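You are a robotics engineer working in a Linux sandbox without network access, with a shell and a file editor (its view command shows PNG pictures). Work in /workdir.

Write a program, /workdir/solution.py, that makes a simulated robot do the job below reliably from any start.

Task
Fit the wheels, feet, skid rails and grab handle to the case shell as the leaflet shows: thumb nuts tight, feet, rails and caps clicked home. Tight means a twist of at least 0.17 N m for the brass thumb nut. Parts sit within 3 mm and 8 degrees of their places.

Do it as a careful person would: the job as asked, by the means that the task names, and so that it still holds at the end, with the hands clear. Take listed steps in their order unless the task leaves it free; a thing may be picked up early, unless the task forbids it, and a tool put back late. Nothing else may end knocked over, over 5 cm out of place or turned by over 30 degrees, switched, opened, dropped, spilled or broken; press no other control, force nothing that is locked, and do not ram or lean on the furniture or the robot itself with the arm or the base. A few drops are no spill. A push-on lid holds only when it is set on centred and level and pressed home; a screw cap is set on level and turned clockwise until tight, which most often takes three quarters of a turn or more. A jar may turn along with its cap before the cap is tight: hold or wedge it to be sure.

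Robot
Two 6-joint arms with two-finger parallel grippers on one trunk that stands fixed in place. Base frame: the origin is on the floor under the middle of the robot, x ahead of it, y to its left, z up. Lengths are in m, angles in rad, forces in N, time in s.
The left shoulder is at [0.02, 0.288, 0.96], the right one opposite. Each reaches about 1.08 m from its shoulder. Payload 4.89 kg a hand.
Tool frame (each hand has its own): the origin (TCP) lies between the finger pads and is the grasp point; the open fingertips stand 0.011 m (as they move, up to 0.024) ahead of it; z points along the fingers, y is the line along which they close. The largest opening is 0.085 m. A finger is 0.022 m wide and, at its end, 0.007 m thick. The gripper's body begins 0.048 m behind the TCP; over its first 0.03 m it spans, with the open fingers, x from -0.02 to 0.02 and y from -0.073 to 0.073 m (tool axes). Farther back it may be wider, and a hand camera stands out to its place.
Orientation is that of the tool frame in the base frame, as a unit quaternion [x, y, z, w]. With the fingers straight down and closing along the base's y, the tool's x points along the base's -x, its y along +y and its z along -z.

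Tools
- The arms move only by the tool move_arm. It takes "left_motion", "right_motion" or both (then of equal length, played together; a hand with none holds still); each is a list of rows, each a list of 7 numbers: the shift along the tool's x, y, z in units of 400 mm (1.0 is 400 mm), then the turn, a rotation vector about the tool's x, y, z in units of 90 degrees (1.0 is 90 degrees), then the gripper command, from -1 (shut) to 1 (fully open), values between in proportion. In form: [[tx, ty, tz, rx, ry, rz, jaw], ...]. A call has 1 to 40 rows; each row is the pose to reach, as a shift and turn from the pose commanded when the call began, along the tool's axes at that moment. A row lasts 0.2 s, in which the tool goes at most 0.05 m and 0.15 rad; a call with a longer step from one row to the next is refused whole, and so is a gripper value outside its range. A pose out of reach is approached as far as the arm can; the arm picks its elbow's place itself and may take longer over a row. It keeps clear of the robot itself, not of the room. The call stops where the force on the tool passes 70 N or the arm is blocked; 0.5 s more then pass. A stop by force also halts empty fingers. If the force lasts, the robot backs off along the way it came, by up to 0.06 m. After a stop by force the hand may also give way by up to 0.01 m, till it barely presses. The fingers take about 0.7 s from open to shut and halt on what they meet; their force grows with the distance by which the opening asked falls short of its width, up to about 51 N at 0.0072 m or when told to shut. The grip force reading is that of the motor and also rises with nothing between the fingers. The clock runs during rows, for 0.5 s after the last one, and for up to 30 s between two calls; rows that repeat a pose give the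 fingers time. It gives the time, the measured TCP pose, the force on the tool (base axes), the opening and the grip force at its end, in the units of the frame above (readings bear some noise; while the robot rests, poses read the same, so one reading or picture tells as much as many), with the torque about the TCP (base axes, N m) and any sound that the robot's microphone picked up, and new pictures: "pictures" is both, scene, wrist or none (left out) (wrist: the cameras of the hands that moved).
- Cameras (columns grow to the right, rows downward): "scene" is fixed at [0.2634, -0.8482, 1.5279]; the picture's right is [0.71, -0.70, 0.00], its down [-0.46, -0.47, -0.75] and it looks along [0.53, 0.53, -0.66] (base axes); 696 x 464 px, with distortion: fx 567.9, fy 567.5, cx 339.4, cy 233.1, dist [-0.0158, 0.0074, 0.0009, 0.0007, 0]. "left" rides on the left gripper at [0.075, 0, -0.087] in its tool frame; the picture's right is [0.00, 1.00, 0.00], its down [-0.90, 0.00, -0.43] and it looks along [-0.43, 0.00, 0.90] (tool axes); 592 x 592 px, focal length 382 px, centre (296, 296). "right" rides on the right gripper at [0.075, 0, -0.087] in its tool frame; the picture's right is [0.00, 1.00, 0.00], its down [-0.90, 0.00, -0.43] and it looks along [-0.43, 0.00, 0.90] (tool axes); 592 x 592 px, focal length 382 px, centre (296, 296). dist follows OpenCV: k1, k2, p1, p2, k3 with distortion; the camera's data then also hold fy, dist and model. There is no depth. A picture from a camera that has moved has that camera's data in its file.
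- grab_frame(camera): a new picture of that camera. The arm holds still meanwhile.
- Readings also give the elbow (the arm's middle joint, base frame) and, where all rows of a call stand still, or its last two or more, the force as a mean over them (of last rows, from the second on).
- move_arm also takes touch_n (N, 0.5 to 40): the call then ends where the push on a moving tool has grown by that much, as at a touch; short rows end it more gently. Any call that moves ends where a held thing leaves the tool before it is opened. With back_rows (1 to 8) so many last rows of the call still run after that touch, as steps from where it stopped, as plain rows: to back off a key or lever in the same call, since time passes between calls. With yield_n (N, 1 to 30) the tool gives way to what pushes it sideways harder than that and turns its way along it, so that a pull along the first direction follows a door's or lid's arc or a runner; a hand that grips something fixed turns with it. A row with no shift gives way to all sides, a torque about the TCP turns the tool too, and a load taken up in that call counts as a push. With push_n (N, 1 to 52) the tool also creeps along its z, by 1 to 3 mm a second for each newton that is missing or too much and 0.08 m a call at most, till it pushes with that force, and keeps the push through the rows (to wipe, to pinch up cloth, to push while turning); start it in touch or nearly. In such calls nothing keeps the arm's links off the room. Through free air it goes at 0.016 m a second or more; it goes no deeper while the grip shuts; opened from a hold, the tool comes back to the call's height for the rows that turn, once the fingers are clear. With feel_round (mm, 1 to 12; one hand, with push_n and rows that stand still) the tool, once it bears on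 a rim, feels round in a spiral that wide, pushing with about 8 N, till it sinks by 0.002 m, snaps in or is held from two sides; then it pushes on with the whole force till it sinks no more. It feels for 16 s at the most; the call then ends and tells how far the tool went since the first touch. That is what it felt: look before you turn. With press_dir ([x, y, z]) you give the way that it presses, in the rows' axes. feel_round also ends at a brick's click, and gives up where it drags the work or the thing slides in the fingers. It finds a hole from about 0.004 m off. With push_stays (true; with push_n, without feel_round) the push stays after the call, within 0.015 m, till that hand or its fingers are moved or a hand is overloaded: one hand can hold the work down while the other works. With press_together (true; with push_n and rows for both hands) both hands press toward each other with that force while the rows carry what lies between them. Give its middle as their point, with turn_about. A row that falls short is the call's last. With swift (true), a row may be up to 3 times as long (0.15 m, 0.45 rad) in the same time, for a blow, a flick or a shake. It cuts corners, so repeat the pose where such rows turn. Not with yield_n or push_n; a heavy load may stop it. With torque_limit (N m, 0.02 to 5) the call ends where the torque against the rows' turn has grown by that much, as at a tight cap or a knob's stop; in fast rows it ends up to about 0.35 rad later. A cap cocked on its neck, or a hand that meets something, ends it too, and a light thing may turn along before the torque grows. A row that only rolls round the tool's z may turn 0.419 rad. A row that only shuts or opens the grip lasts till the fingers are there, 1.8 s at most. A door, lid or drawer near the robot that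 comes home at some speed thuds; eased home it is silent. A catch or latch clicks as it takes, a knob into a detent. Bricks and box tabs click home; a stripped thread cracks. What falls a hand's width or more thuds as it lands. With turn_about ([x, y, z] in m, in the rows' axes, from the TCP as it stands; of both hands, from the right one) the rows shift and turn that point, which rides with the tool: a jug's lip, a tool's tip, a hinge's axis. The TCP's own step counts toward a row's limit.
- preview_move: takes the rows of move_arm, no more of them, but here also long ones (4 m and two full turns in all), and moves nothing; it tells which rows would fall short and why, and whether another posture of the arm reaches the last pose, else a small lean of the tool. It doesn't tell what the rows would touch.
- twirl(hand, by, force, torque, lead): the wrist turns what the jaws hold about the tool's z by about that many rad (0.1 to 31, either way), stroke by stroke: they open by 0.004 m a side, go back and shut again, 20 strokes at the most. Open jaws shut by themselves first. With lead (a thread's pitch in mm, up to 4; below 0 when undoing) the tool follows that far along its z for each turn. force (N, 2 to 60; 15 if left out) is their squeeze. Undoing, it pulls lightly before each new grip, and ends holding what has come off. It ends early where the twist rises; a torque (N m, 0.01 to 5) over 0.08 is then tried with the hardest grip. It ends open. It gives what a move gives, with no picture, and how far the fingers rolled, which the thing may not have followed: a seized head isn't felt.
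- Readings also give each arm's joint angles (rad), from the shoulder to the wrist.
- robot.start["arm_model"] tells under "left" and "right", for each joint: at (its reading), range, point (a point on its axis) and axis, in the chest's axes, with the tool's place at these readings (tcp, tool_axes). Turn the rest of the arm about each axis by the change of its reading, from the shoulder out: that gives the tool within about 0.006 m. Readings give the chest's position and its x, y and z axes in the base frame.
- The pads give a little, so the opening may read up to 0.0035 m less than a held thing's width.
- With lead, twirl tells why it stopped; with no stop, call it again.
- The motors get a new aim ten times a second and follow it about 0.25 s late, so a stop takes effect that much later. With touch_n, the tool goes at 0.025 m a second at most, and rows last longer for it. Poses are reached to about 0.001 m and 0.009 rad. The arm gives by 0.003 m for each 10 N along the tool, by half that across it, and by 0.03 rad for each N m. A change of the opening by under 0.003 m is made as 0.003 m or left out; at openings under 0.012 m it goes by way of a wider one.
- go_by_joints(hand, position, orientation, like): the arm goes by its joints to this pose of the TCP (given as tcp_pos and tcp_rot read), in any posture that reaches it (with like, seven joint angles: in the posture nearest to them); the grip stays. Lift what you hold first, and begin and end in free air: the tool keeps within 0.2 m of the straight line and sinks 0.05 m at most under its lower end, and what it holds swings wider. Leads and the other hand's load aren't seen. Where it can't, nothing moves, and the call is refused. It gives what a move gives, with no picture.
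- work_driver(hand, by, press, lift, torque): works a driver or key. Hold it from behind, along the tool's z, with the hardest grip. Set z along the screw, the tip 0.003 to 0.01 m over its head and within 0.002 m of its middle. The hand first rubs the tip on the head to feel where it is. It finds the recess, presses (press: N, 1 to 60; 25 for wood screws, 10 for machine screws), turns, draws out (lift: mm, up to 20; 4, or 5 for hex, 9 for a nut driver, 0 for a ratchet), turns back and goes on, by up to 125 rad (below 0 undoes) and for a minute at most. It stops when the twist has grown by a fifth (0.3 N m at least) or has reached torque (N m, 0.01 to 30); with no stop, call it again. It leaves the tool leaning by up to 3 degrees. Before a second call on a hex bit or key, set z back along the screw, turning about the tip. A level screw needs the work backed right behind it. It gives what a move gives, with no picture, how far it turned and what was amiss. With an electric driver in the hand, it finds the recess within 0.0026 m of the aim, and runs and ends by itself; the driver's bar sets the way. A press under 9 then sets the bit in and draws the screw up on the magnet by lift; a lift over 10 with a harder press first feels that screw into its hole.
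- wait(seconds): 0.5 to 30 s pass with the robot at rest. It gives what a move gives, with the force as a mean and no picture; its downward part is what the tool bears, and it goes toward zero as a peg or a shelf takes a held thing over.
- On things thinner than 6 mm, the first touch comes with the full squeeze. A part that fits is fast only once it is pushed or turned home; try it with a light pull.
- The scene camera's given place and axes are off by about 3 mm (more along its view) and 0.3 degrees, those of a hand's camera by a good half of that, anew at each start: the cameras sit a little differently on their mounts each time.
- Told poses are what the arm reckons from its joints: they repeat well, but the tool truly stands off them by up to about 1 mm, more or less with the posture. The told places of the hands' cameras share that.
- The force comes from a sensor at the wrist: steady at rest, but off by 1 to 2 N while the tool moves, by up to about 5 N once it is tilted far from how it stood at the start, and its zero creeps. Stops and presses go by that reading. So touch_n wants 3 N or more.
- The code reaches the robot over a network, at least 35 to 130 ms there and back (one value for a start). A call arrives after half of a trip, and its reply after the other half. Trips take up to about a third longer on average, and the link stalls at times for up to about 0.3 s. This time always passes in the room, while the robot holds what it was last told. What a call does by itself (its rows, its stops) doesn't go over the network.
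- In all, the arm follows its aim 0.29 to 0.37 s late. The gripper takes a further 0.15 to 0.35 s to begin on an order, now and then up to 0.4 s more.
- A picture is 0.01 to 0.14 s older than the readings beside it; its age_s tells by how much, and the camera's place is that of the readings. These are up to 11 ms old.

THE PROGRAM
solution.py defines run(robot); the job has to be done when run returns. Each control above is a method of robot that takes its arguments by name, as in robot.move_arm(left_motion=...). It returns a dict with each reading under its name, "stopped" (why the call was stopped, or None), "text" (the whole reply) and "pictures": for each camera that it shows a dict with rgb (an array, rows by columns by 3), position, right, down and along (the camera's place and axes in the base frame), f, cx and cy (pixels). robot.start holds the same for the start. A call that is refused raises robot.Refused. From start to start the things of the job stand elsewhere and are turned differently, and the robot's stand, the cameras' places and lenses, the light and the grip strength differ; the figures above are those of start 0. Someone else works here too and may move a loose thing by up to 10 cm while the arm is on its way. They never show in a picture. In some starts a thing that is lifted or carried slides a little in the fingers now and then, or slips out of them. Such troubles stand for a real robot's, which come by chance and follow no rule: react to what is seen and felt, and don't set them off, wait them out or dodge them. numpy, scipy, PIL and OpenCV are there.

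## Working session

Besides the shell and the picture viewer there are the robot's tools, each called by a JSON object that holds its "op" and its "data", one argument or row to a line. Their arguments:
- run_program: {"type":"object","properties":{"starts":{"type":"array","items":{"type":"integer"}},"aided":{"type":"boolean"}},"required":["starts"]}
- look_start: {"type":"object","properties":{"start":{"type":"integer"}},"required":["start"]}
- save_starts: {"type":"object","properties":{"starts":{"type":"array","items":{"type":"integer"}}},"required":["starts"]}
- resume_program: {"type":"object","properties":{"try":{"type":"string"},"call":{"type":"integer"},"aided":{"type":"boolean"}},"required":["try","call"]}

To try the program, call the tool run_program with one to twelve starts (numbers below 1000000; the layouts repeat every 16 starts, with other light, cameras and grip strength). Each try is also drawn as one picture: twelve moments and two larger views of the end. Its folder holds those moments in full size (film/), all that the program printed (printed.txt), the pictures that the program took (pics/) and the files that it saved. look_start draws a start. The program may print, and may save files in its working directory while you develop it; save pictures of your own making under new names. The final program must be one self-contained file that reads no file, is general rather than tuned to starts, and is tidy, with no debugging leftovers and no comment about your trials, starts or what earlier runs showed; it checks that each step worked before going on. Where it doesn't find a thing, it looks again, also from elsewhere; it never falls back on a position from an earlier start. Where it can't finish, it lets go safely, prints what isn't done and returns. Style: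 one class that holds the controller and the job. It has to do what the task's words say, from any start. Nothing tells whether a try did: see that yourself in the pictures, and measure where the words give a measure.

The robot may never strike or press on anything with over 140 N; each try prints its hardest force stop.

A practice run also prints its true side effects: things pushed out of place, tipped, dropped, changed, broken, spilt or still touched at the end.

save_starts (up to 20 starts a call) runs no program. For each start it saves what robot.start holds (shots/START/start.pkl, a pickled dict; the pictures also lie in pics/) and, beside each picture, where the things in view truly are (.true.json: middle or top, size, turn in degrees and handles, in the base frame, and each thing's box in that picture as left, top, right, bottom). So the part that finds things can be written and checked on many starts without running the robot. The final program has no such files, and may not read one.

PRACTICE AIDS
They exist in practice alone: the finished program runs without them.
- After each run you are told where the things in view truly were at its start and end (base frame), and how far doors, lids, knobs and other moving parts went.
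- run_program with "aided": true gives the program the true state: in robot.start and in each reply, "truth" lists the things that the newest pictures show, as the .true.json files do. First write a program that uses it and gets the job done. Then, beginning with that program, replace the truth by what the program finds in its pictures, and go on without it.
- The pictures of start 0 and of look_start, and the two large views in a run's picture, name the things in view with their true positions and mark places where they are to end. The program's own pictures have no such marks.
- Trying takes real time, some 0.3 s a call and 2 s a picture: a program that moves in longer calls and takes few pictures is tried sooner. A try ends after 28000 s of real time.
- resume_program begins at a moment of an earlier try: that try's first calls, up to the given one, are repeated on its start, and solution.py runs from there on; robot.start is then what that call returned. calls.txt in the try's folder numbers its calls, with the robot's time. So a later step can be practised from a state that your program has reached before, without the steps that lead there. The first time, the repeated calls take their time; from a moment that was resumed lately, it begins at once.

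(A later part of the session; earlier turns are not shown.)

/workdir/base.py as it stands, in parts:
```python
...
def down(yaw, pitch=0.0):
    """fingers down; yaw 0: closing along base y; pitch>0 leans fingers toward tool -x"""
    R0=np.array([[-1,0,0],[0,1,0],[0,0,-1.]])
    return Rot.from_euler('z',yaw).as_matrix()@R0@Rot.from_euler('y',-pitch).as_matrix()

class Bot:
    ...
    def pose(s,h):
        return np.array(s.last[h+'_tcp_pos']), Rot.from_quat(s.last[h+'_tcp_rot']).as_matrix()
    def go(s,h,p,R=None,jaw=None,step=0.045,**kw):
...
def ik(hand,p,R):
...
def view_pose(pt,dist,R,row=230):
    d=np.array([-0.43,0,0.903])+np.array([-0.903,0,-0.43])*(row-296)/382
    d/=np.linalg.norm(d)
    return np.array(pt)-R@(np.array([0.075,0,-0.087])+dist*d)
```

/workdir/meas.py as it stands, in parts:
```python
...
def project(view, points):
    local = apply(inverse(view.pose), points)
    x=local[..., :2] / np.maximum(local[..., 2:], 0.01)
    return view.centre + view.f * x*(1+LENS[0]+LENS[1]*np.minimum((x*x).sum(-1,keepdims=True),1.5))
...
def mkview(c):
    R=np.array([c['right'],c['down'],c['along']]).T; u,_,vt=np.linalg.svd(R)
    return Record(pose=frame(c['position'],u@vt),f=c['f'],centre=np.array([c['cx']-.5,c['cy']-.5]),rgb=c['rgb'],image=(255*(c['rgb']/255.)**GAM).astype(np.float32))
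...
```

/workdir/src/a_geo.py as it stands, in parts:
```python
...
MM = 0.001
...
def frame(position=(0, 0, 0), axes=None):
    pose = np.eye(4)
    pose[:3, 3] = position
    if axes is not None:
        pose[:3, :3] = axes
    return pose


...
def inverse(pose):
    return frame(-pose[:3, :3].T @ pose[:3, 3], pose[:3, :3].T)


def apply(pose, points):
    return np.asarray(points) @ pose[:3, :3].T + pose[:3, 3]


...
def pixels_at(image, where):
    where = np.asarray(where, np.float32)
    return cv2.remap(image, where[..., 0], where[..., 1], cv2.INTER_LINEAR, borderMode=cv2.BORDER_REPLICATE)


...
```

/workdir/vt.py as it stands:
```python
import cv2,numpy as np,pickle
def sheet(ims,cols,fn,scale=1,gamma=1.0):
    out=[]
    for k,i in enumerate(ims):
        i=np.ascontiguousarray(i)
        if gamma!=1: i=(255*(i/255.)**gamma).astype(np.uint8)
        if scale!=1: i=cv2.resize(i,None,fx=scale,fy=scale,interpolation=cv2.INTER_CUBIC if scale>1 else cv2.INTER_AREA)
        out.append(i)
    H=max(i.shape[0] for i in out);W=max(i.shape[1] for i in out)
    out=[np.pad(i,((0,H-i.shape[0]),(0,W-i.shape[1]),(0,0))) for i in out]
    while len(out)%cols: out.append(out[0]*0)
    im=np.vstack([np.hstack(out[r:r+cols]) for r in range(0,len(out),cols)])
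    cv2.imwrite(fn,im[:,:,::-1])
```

View /workdir/v/s16.png

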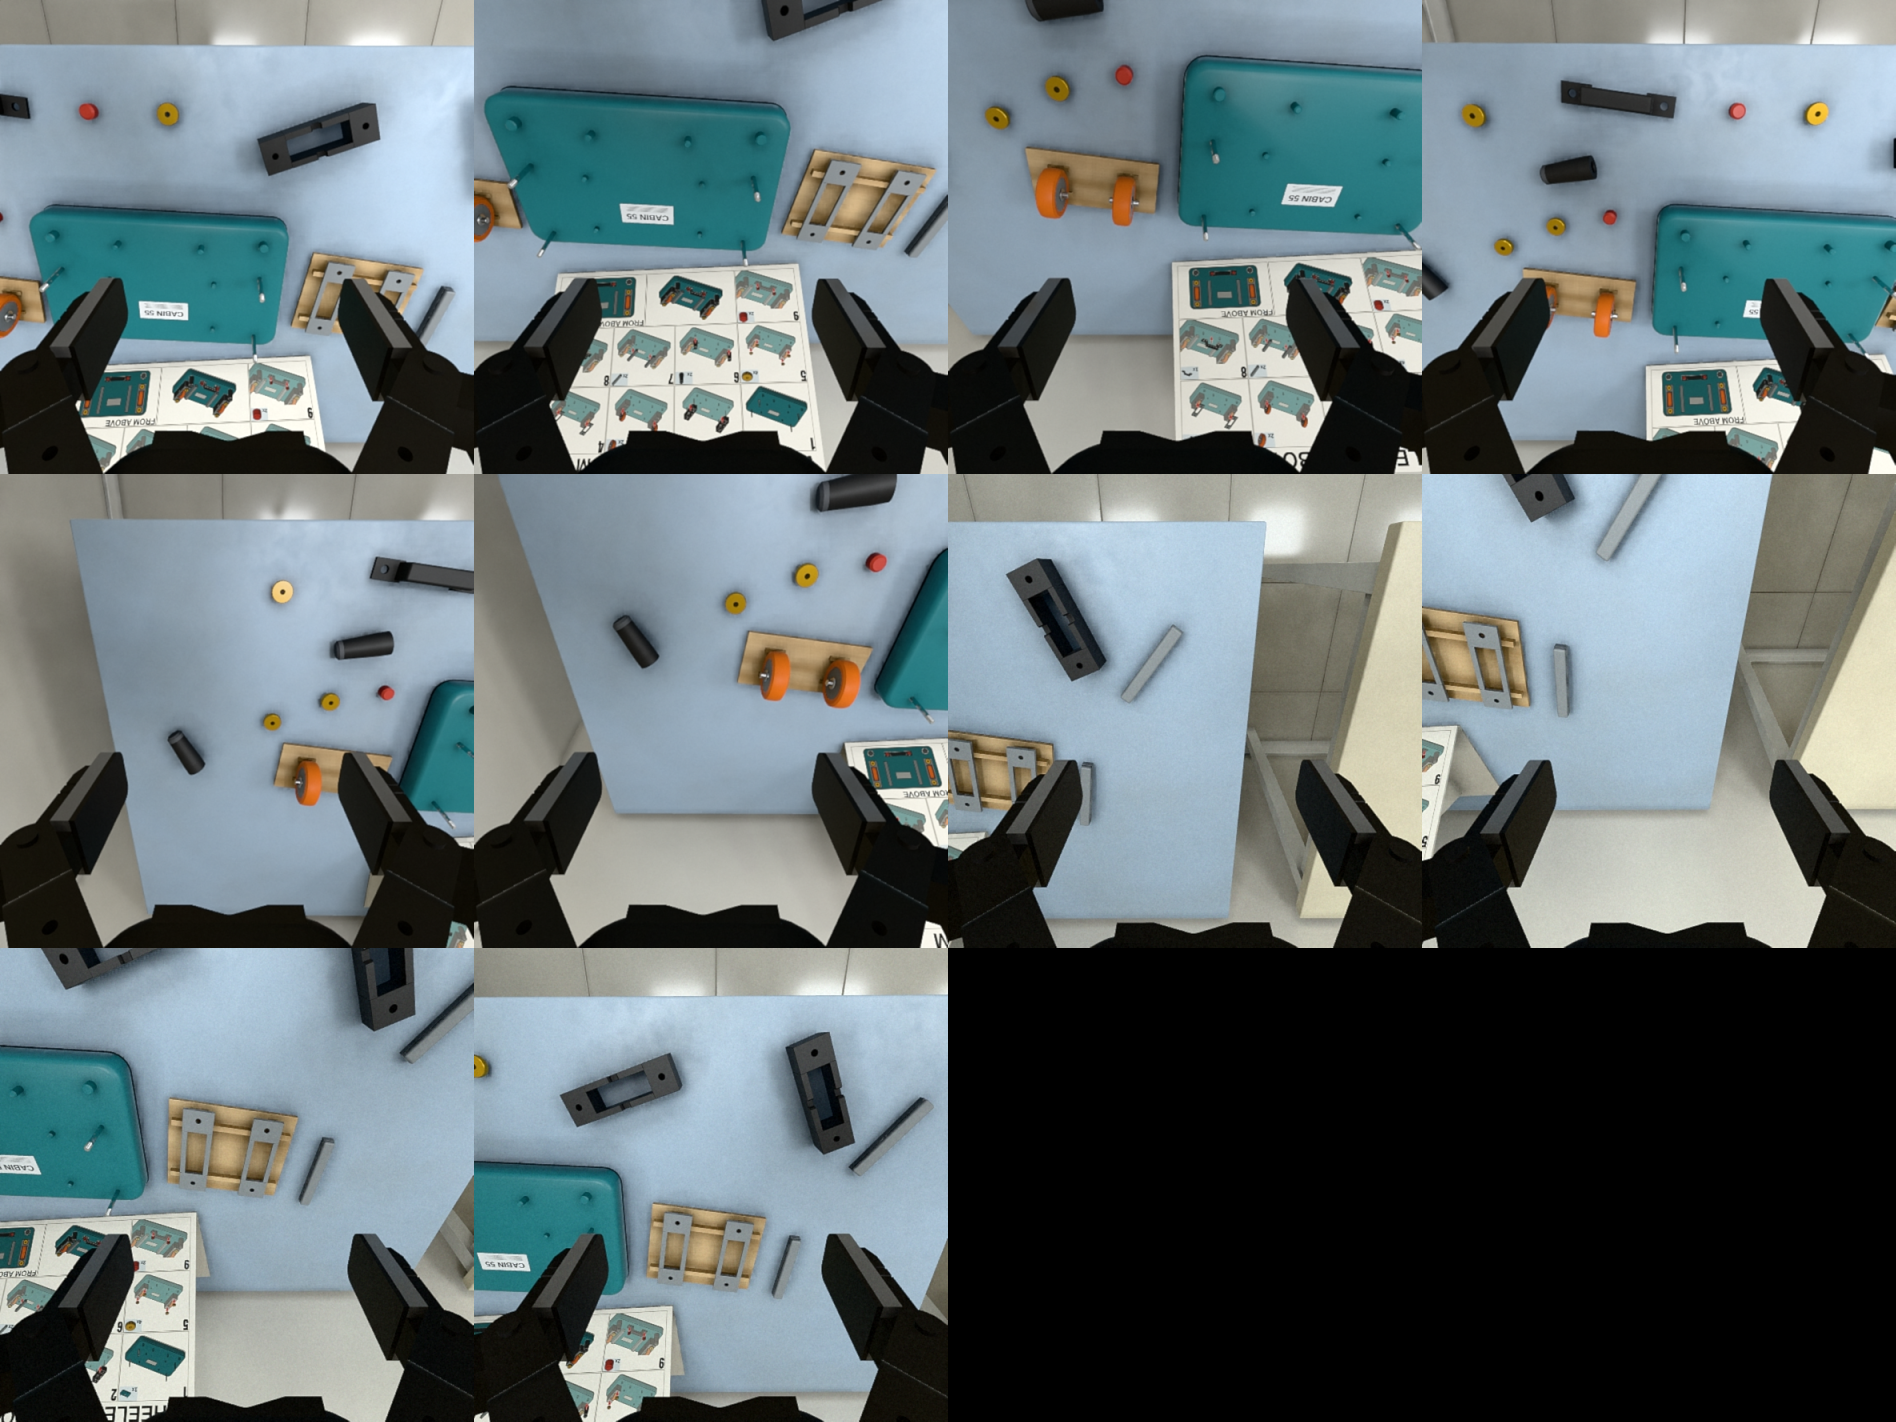

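View /workdir/v/s17.png

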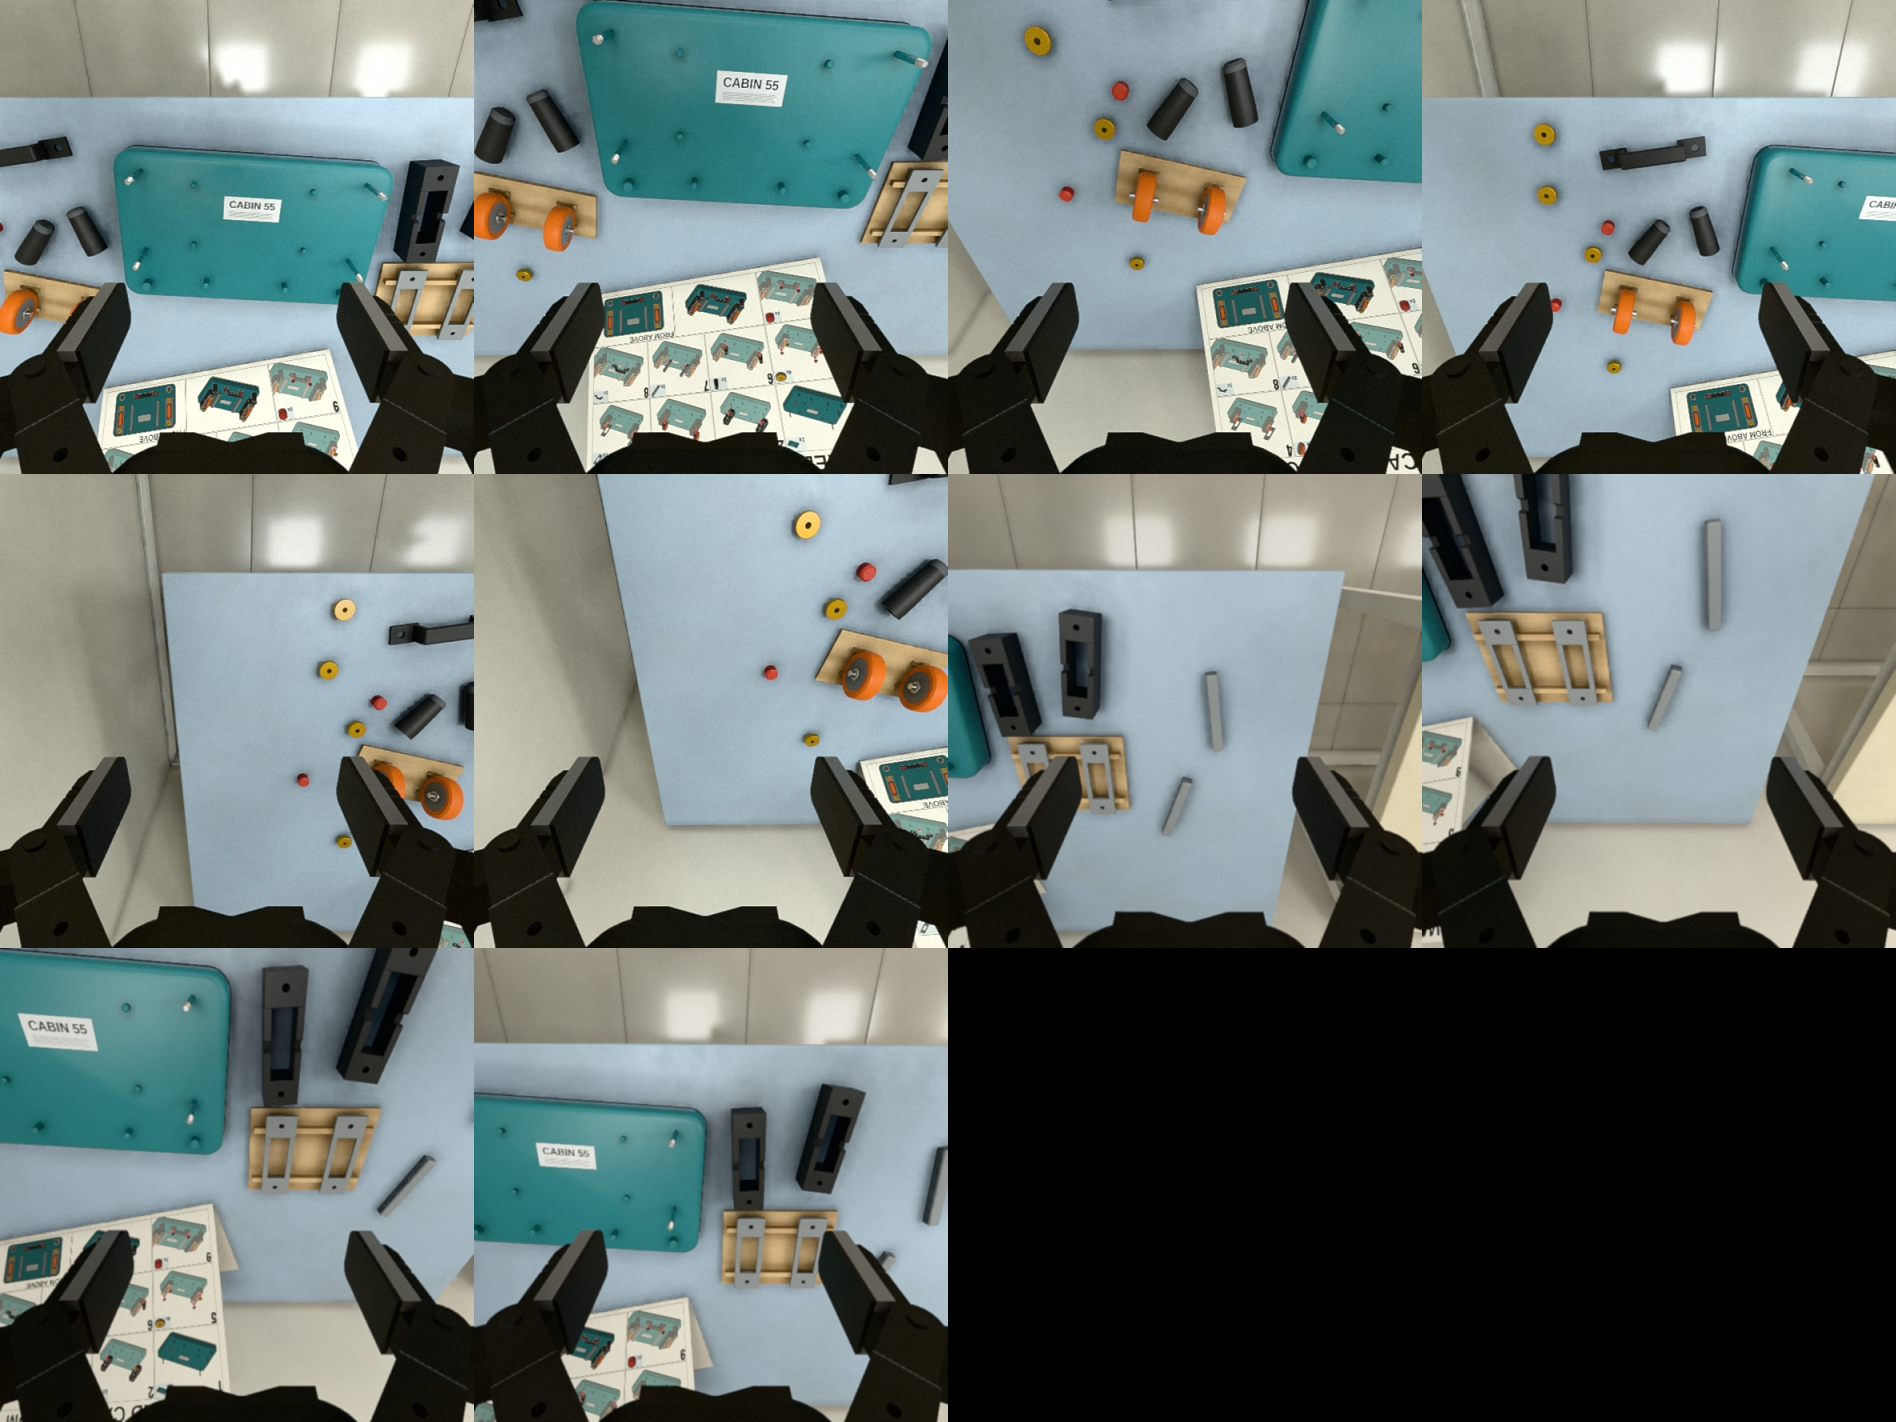

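```bash
cd /workdir && cat > t.py <<'E'
import pickle,sys,numpy as np
from vt import sheet
log=pickle.load(open(f'runs/004_start0/log.pkl','rb'))
sheet([log[i][2]['rgb'] for i in (8,9,10,25,26,27)],3,f'v/a.png',1,0.8)
for s in range(16):
    st=pickle.load(open(f'shots/{s}/start.pkl','rb'))
    print(s,st['chest position'],np.round(st['left_tcp_pos'],2),np.round(st['right_tcp_pos'],2),st['pictures']['left']['f'],st['pictures']['right']['f'],[k for k in st['pictures']['left'] if k not in('rgb','position','right','down','along','f','cx','cy')])
E
python t.py | cut -c1-400; ls runs/006_start16 runs/006_start16/pics | head -30; cat runs/006_start16/calls.txt | head -8; ls -la --time-style=full-iso runs/006_start1*/log.pkl
```

```text
0 [-0.0, -0.0001, 0.9599] [0.55 0.13 1.09] [ 0.51 -0.24  1.07] 382.3 382.3 ['age_s']
1 [-0.0001, 0.0001, 0.9599] [0.52 0.2  1.05] [ 0.38 -0.63  1.01] 382.3 382.3 ['age_s']
2 [-0.0001, 0.0002, 0.9601] [0.68 0.21 1.04] [ 0.53 -0.17  1.06] 382.3 382.3 ['age_s']
3 [0.0001, -0.0, 0.96] [0.53 0.18 1.05] [ 0.52 -0.21  1.06] 382.3 382.3 ['age_s']
4 [0.0001, 0.0002, 0.9599] [0.63 0.25 1.1 ] [ 0.5  -0.24  1.1 ] 382.3 382.3 ['age_s']
5 [0.0002, -0.0001, 0.9601] [0.58 0.31 1.07] [ 0.63 -0.24  1.1 ] 382.3 382.3 ['age_s']
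6 [0.0001, -0.0, 0.96] [0.63 0.2  1.1 ] [ 0.56 -0.3   1.04] 382.3 382.3 ['age_s']
7 [0.0, -0.0001, 0.96] [0.59 0.15 1.04] [ 0.57 -0.34  1.07] 382.3 382.3 ['age_s']
8 [0.0, -0.0001, 0.9601] [0.59 0.17 1.09] [ 0.64 -0.24  1.02] 382.3 382.3 ['age_s']
9 [0.0, 0.0001, 0.96] [0.63 0.26 1.02] [ 0.59 -0.19  1.03] 382.3 382.3 ['age_s']
10 [-0.0, -0.0, 0.9599] [0.5  0.25 1.08] [ 0.54 -0.16  1.05] 382.3 382.3 ['age_s']
11 [-0.0, -0.0001, 0.9599] [0.53 0.19 1.04] [ 0.52 -0.3   1.1 ] 382.3 382.3 ['age_s']
12 [0.0001, -0.0, 0.9599] [0.62 0.33 1.05] [ 0.61 -0.29  1.05] 382.3 382.3 ['age_s']
13 [0.0, -0.0001, 0.96] [0.61 0.25 1.07] [ 0.65 -0.34  1.06] 382.3 382.3 ['age_s']
14 [-0.0001, -0.0001, 0.9599] [0.54 0.16 1.05] [ 0.7  -0.28  1.02] 382.3 382.3 ['age_s']
15 [-0.0, -0.0001, 0.96] [0.68 0.24 1.02] [ 0.61 -0.32  1.09] 382.3 382.3 ['age_s']
runs/006_start16:
calls.txt
film
film.png
log.pkl
pics
printed.txt
solution.py

runs/006_start16/pics:
000_left.json
000_left.png
000_right.json
000_right.png
000_scene.json
000_scene.png
004_right.json
004_right.png
006_right.json
006_right.png
009_right.json
009_right.png
011_right.json
011_right.png
014_right.json
014_right.png
016_right.json
016_right.png
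020_left.json
020_left.png
1 2.7 s move_arm
2 5.4 s move_arm
3 7.2 s move_arm
4 8.3 s move_arm
5 9.2 s move_arm
6 11.1 s move_arm
7 12.0 s move_arm
8 13.3 s move_arm
-rw-r--r-- 1 agent agent 10542801 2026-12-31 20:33:01.953939734 +0000 runs/006_start16/log.pkl
-rw-r--r-- 1 agent agent 10542801 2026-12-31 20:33:00.457939679 +0000 runs/006_start17/log.pkl
-rw-r--r-- 1 agent agent 10542801 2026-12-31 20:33:01.277939709 +0000 runs/006_start18/log.pkl
-rw-r--r-- 1 agent agent 10542801 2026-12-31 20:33:01.513939718 +0000 runs/006_start19/log.pkl
```

View /workdir/v/a.png

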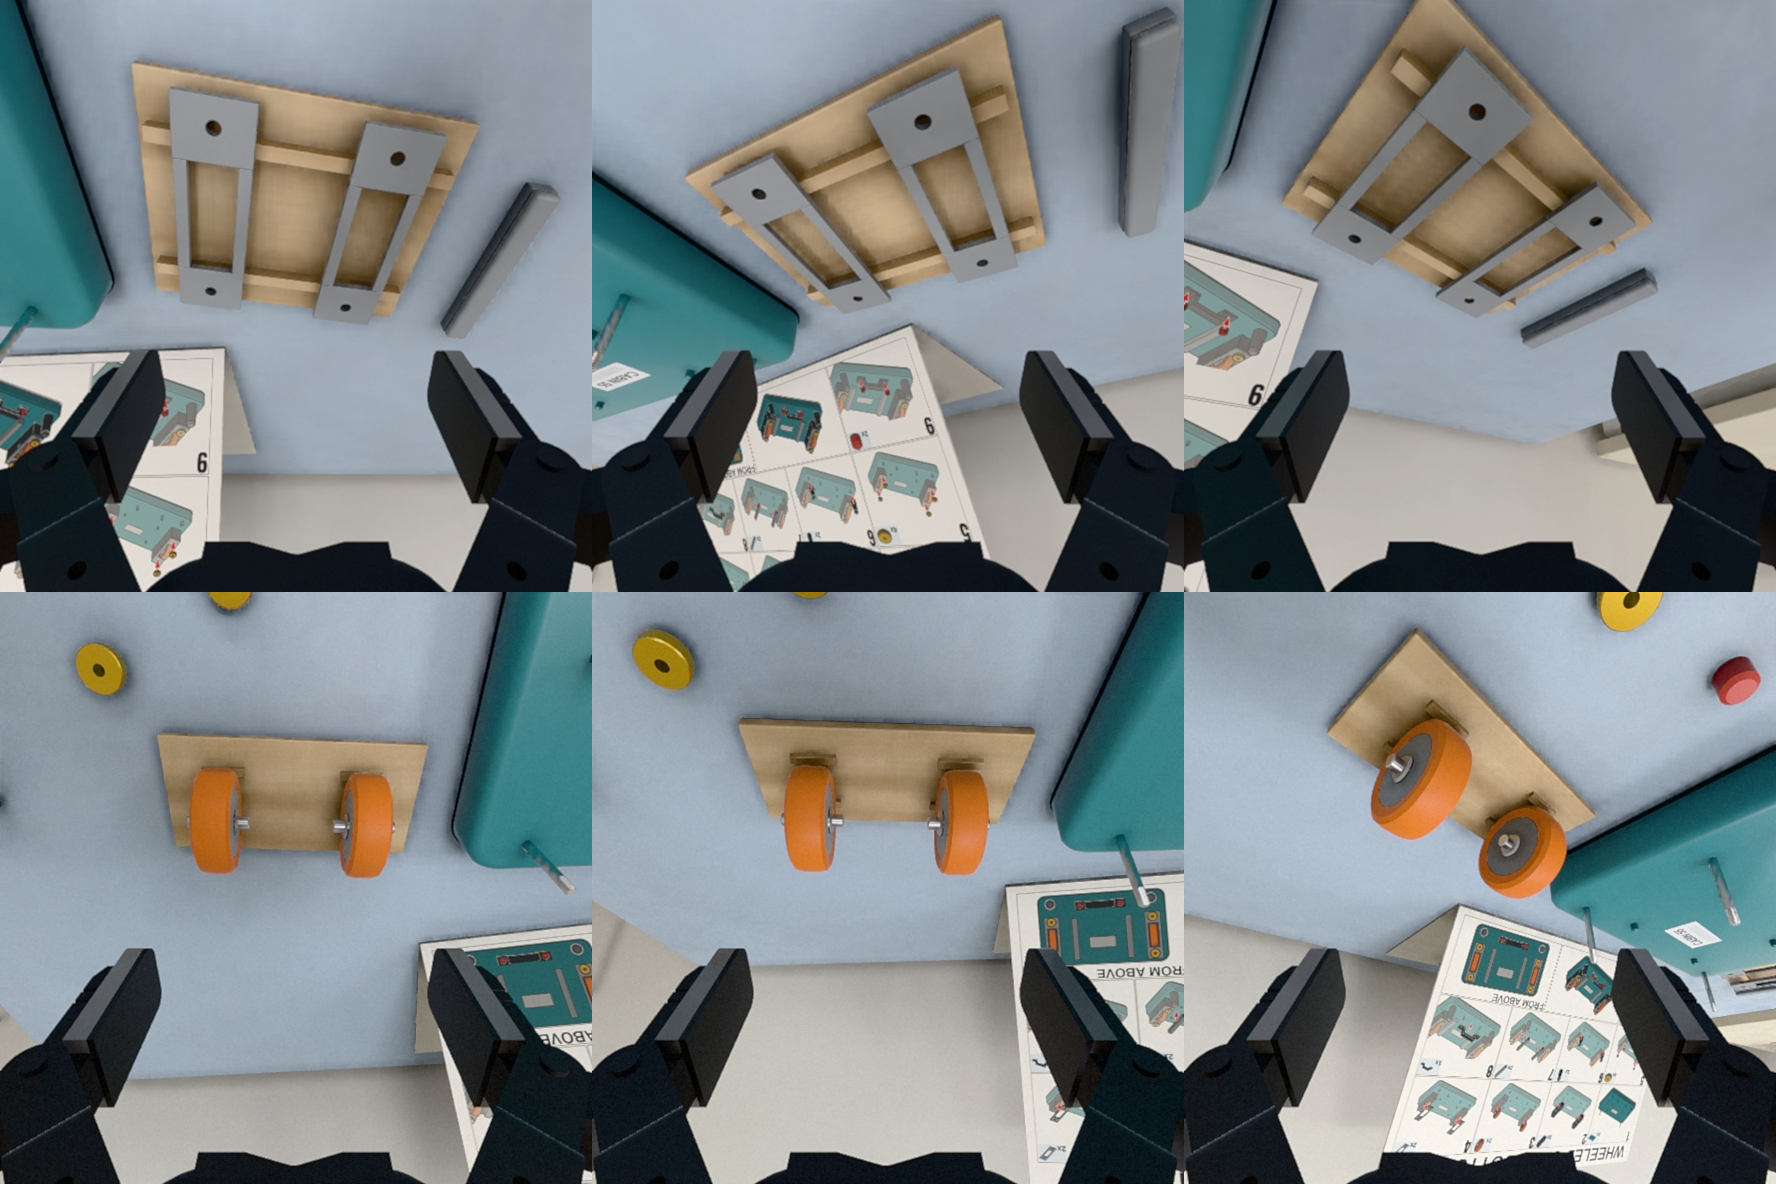

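```bash
cd /workdir && cp base.py solution.py && cat >> solution.py <<'E'
def run(robot):
    np.set_printoptions(precision=4,suppress=True)
    b=Bot(robot); log=[]
    def snap(h,name):
        r=b.last=robot.move_arm(left_motion=[[0,0,0,0,0,0,b.jaw['left']]]*3,right_motion=[[0,0,0,0,0,0,b.jaw['right']]]*3,pictures='wrist')
        log.append((name,{k:v for k,v in r.items()}))
    b.go('left',[0.55,0.4,1.05],down(0))
    b.go('right',[0.6,-0.15,0.95],down(-np.pi/2))
    # left looks along -y at the right hand's flat side
    R=np.array([[0,0,1.],[-1,0,0],[0,-1,0]]).T
    R=R@Rot.from_euler('y',0.44).as_matrix()
    print(R,ik('left',view_pose([0.6,-0.15,1.02],0.36,R,200),R))
    b.go('left',view_pose([0.6,-0.15,1.02],0.36,R,200),R)
    for yaw in (-np.pi/2,0,np.pi/2):
        b.go('right',[0.6,-0.15,0.95],down(yaw))
        for jaw in ((1,0.2,-0.3,-0.6,-1) if yaw>1 else (1,)):
            b.go('right',[0.6,-0.15,0.95],down(yaw),jaw=jaw); snap('right',(yaw,jaw))
    b.go('left',[0.55,0.45,1.05],down(0))
    b.go('right',[0.7,-0.7,0.95],down(0))
    for jaw in (1,0.2,-0.3,-0.6,-1):
        b.go('right',[0.7,-0.7,0.775],down(0),jaw=jaw); b.go('right',[0.7,-0.7,0.775],down(0))
        r=b.go('right',[0.7,-0.7,0.74],step=0.001,touch_n=3)
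        print(jaw,r['right_opening'],r['right_tcp_pos'],r['right_wrist_force'],r['stopped'],r['time'])
        r=robot.wait(seconds=0.5); print('  ',r['right_tcp_pos'],r['right_wrist_force'])
    print(r['text'])
    b.go('right',[0.7,-0.7,0.9])
    pickle.dump(log,open('log.pkl','wb'))
E
python -c "
import numpy as np
R=np.array([[0,0,1.],[-1,0,0],[0,-1,0]]).T;print(np.linalg.det(R))"
```

```text
1.0
```

{"op": "run_program", "data": {
  "starts": [0],
  "aided": true
}}

```text
start 0: the program ran to its end; ended at 86 s after 43 calls; force stops 0; side effects: none; picture: runs/007_start0/film.png
truly, at the start (base frame, m): teal case shell middle [0.907, -0.183, 0.785], turned -93.0 degrees; black wheel housing middle [0.708, 0.015, 0.759], turned -161.0 degrees; orange case wheel middle [0.957, -0.427, 0.78], turned 172.0 degrees; grey axle keeper middle [0.959, 0.15, 0.759], turned -99.0 degrees; black wheel housing middle [0.716, 0.251, 0.759], turned 113.0 degrees; orange case wheel middle [0.945, -0.516, 0.78], turned 172.0 degrees; grey axle keeper middle [0.945, 0.062, 0.759], turned -99.0 degrees; black grab handle middle [0.667, -0.395, 0.757], turned -97.0 degrees; black case foot middle [0.75, -0.462, 0.754], turned -80.0 degrees; grey skid rail middle [0.99, 0.239, 0.748], turned 81.0 degrees; red handle cap middle [0.679, -0.255, 0.747], turned 143.0 degrees; black case foot middle [0.909, -0.697, 0.754], turned -151.0 degrees; grey skid rail middle [0.773, 0.353, 0.748], turned -128.0 degrees; red handle cap middle [0.815, -0.414, 0.747], turned 22.0 degrees; brass thumb nut middle [0.681, -0.161, 0.746], turned -82.0 degrees; brass thumb nut middle [0.861, -0.569, 0.746], turned -159.0 degrees
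truly, at the end (base frame, m): teal case shell middle [0.907, -0.183, 0.785], turned -93.0 degrees; black wheel housing middle [0.708, 0.015, 0.759], turned -161.0 degrees; orange case wheel middle [0.957, -0.427, 0.78], turned 172.0 degrees; grey axle keeper middle [0.959, 0.15, 0.759], turned -99.0 degrees; black wheel housing middle [0.716, 0.251, 0.759], turned 113.0 degrees; orange case wheel middle [0.945, -0.516, 0.78], turned 172.0 degrees; grey axle keeper middle [0.945, 0.062, 0.759], turned -99.0 degrees; black grab handle middle [0.667, -0.395, 0.757], turned -97.0 degrees; black case foot middle [0.75, -0.462, 0.754], turned -80.0 degrees; grey skid rail middle [0.99, 0.239, 0.748], turned 81.0 degrees; red handle cap middle [0.679, -0.255, 0.747], turned 143.0 degrees; black case foot middle [0.909, -0.697, 0.754], turned -151.0 degrees; grey skid rail middle [0.773, 0.353, 0.748], turned -128.0 degrees; red handle cap middle [0.815, -0.414, 0.747], turned 22.0 degrees; brass thumb nut middle [0.681, -0.161, 0.746], turned -82.0 degrees; brass thumb nut middle [0.861, -0.569, 0.746], turned -159.0 degrees
[[ 0.     -1.      0.    ]
 [ 0.4259  0.     -0.9048]
 [ 0.9048  0.      0.4259]] [-0.0406  1.1892  1.2929 -0.5736  0.4417 -1.4757]
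1 0.0851 [0.7001, -0.6998, 0.7506] [-0.3, -0.7, 0.7] stopped in row 27 (right hand): the force on the tool changed by as much as was asked; the commanded pose now lies on the row's line, as far along as the tool got 53.6
   [0.7002, -0.6998, 0.7507] [-0.6, -0.9, 0.5]
0.2 0.0513 [0.7, -0.6998, 0.7602] [-0.6, -0.6, 0.7] stopped in row 17 (right hand): the force on the tool changed by as much as was asked; the commanded pose now lies on the row's line, as far along as the tool got 61.6
   [0.7, -0.6998, 0.7603] [-0.6, -0.4, 0.4]
-0.3 0.0292 [0.7, -0.7004, 0.7633] [-0.7, 0.2, 0.9] stopped in row 15 (right hand): the force on the tool changed by as much as was asked; the commanded pose now lies on the row's line, as far along as the tool got 69.0
   [0.7, -0.7004, 0.7633] [-0.7, -0.2, 0.3]
-0.6 0.0173 [0.7005, -0.6999, 0.764] [0.1, 0.4, -0.3] stopped in row 14 (right hand): the force on the tool changed by as much as was asked; the commanded pose now lies on the row's line, as far along as the tool got 76.3
   [0.7005, -0.6999, 0.7641] [0.0, 0.6, -1.1]
-1 0.0 [0.7002, -0.7003, 0.7634] [-0.3, -0.4, 0.7] stopped in row 15 (right hand): the force on the tool changed by as much as was asked; the commanded pose now lies on the row's line, as far along as the tool got 83.6
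   [0.7002, -0.7004, 0.7634] [-0.2, -0.6, 0.0]
time: 84.8
left_tcp_pos: [0.5514, 0.4495, 1.0512]
left_tcp_rot: [0.003, 1.0, 0.002, -0.001]
left_wrist_force: [0.2, 0.0, 0.0]
left_mean force: [0.2, 0.0, -0.08]
left_ft_torque: [0.06, 0.02, 0.01]
left_opening: 0.0851
left_grasp_force: 0.0
left_joint angles: [-0.333, -0.017, 0.0, 1.824, 1.806, 1.574, -0.339]
left_elbow: [0.056, 0.4109, 1.3849]
right_tcp_pos: [0.7002, -0.7004, 0.7634]
right_tcp_rot: [-0.002, 1.0, 0.003, 0.0]
right_wrist_force: [-0.2, -0.6, 0.0]
right_mean force: [-0.19, -0.49, 0.04]
right_ft_torque: [0.06, -0.01, 0.0]
right_opening: 0.0
right_grasp_force: 37.4
right_joint angles: [-0.607, 0.764, 0.0, 1.534, 2.295, 1.566, -0.613]
right_elbow: [0.3048, -0.5821, 1.2669]
chest position: [-0.0, -0.0001, 0.9599]
chest axes: [[1.0, 0.0, 0.0], [0.0, 1.0, 0.0], [0.0, 0.0, 1.0]]
```

```bash
cd /workdir && cat > t.py <<'E'
from meas import *
log=pickle.load(open(f'runs/007_start0/log.pkl','rb'))
ims=[]
for name,r in log:
    v=mkview(r['pictures']['left'])
    T=frame(r['right_tcp_pos'],Rotation.from_quat(r['right_tcp_rot']).as_matrix())
    side=abs(name[0])>1
    s=2.5
    a,z=np.meshgrid(np.arange(-110,110,1/s),np.arange(-260,40,1/s))
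    if side:
        P=np.stack([0*a+(11 if name[0]>0 else -11)*(-1),a,z],-1)*MM
    else: P=np.stack([a,0*a,z],-1)*MM
    im=pixels_at(v.rgb,project(v,apply(T,P)))
    im=(255*(im/255.)**0.45).astype(np.uint8)
    for k in range(0,300,20):
        im[int(k*s),::4]=(255,0,0); cv2.putText(im,str(k-260),(0,int(k*s)),0,0.4,(255,0,0))
    for k in range(10,220,20):
        im[::4,int(k*s)]=(255,0,0); cv2.putText(im,str(k-110),(int(k*s)-10,740),0,0.4,(255,0,0))
    ims.append(im)
    print(name,r['right_opening'],apply(inverse(T),v.pose[:3,3]))
sheet([ims[i] for i in (0,1,2,3,4,6)],3,'v/a.png')
sheet([log[i][1]['pictures']['right']['rgb'] for i in (2,3,4,5,6)]+[log[2][1]['pictures']['left']['rgb']],3,'v/b.png',1,0.6)
E
python t.py | cut -c1-400
```

```text
(-1.5707963267948966, 1) 0.0851 [ 0.35 -0.    0.02]
(0, 1) 0.0851 [0.   0.35 0.02]
(1.5707963267948966, 1) 0.0851 [-0.35 -0.    0.02]
(1.5707963267948966, 0.2) 0.0513 [-0.35 -0.    0.02]
(1.5707963267948966, -0.3) 0.0299 [-0.35 -0.    0.02]
(1.5707963267948966, -0.6) 0.0173 [-0.35  0.    0.01]
(1.5707963267948966, -1) 0.0 [-0.35 -0.    0.02]
```

View /workdir/v/a.png

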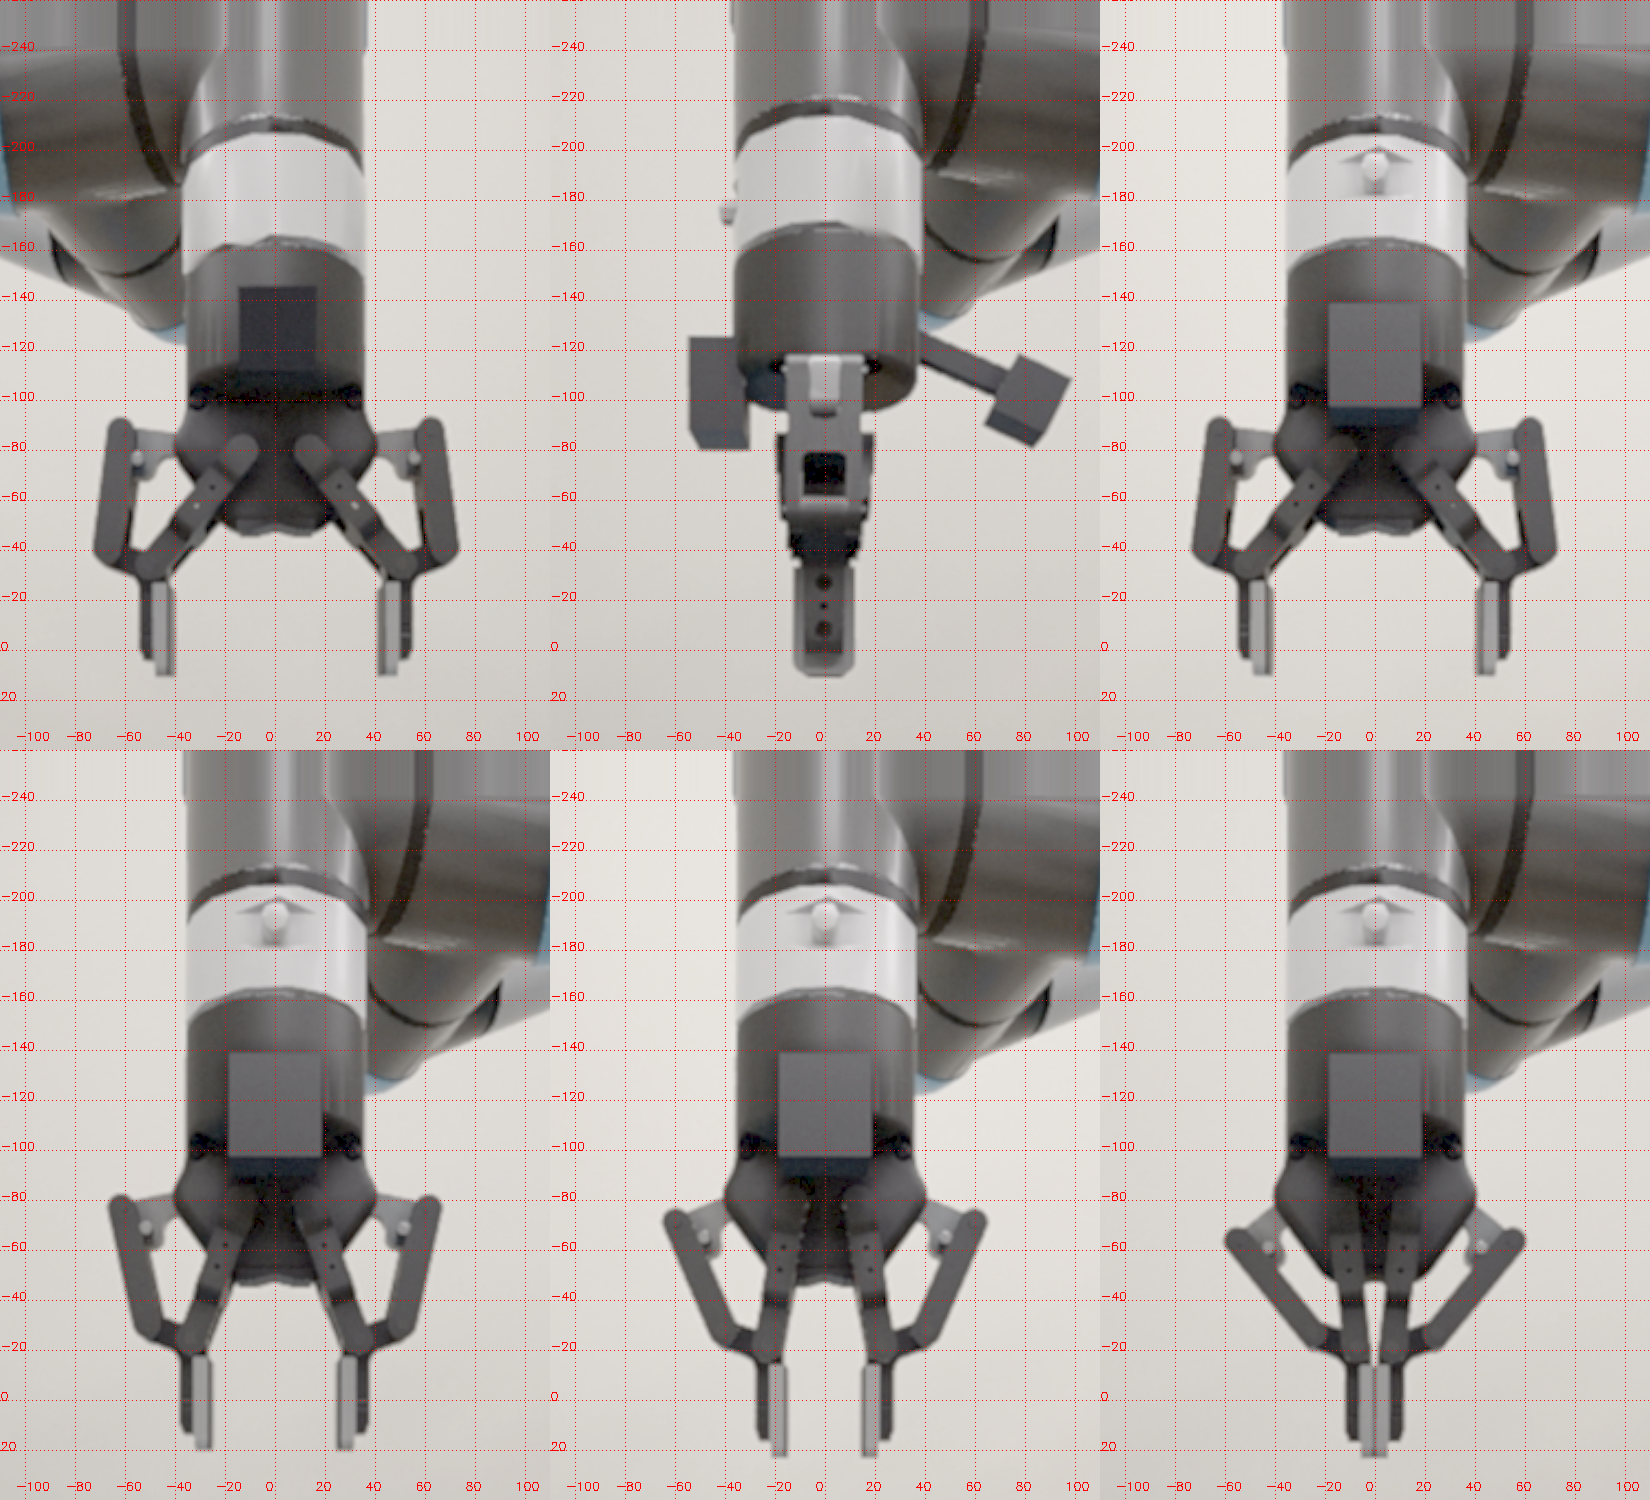

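```bash
cd /workdir
cat > t.py <<'E'
from meas import *
import colorsys
ims=[]
F=[]
for s in (16,17,18,19):
    log=pickle.load(open(f'runs/006_start{s}/log.pkl','rb'))
    for h in ('left','right'):
        px=[]
        for e in log:
            if e[1]!=h: continue
            rgb=cv2.GaussianBlur(e[2]['rgb'],(0,0),0.8)[:340].reshape(-1,3).astype(float)
            k=(rgb[:,2]>rgb[:,1]*1.05)&(rgb[:,1]>rgb[:,0]*1.03)&(rgb[:,0]>0.55*rgb[:,2])&(rgb[:,1]>70)
            print(np.median(rgb[k],0),end='')
            px.append((rgb,k))
        t=np.median(np.vstack([r[k] for r,k in px]),0); print('\n',s,h,t)
        rgb=np.vstack([r for r,k in px])*([150,172,200]/t)
        L=np.log(rgb+10); F.append(np.c_[L[:,0]-L[:,1],L[:,2]-L[:,1],L[:,1],rgb])
F=np.vstack(F)
def plot(i,j,r1,r2,k=slice(None)):
    G=F[k]
    a=np.clip((G[:,i]-r1[0])/(r1[1]-r1[0])*300,0,299).astype(int);b=np.clip((G[:,j]-r2[0])/(r2[1]-r2[0])*300,0,299).astype(int)
    n=np.bincount(b*300+a,minlength=90000)
    c=np.stack([np.bincount(b*300+a,G[:,3+q],90000) for q in range(3)],-1)/np.maximum(n,1)[:,None]
    al=np.clip(np.log(n+1)/np.log(300),0,1)[:,None]
    im=cv2.resize((c*al+(1-al)*np.array([255,200,255])).clip(0,255).reshape(300,300,3).astype(np.uint8),None,fx=3,fy=3,interpolation=0)
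    for t in np.arange(-2,6,0.25):
        x=int((t-r1[0])/(r1[1]-r1[0])*900);y=int((t-r2[0])/(r2[1]-r2[0])*900)
        if 0<=x<900: im[::5,x]=0;cv2.putText(im,str(t),(x,12),0,.4,(0,0,0))
        if 0<=y<900: im[y,::5]=0;cv2.putText(im,str(t),(0,y),0,.4,(0,0,0))
    return im
sheet([plot(0,1,(-1.6,1.6),(-2.4,0.6)),plot(1,2,(-0.6,0.5),(2.2,5.7),np.abs(F[:,0])<0.35)],2,'v/a.png')
E
python t.py
```

```text
[167. 190. 208.][177. 201. 219.][154. 176. 191.][162. 185. 202.]
 16 left [164. 187. 204.]
[157. 175. 192.][138. 156. 171.][128. 144. 157.][146. 164. 180.][151. 169. 184.][146. 164. 179.]
 16 right [144. 162. 177.]
[164. 181. 192.][161. 179. 188.][148. 164. 174.][146. 162. 171.]
 17 left [159. 176. 186.]
[151. 171. 182.][156. 177. 188.][149. 168. 177.][156. 176. 186.][161. 181. 191.][168. 189. 200.]
 17 right [158. 178. 188.]
[159. 180. 192.][158. 180. 191.][147. 168. 179.][146. 165. 175.]
 18 left [155. 176. 187.]
[129. 146. 161.][135. 153. 168.][120. 136. 151.][146. 164. 181.][165. 184. 202.][147. 165. 182.]
 18 right [139. 156. 173.]
[176. 195. 209.][170. 187. 200.][162. 179. 190.][158. 174. 185.]
 19 left [167. 184. 196.]
[140. 154. 163.][161. 177. 187.][147. 160. 170.][149. 163. 173.][166. 179. 189.][147. 160. 169.]
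 19 right [150. 164. 174.]
```

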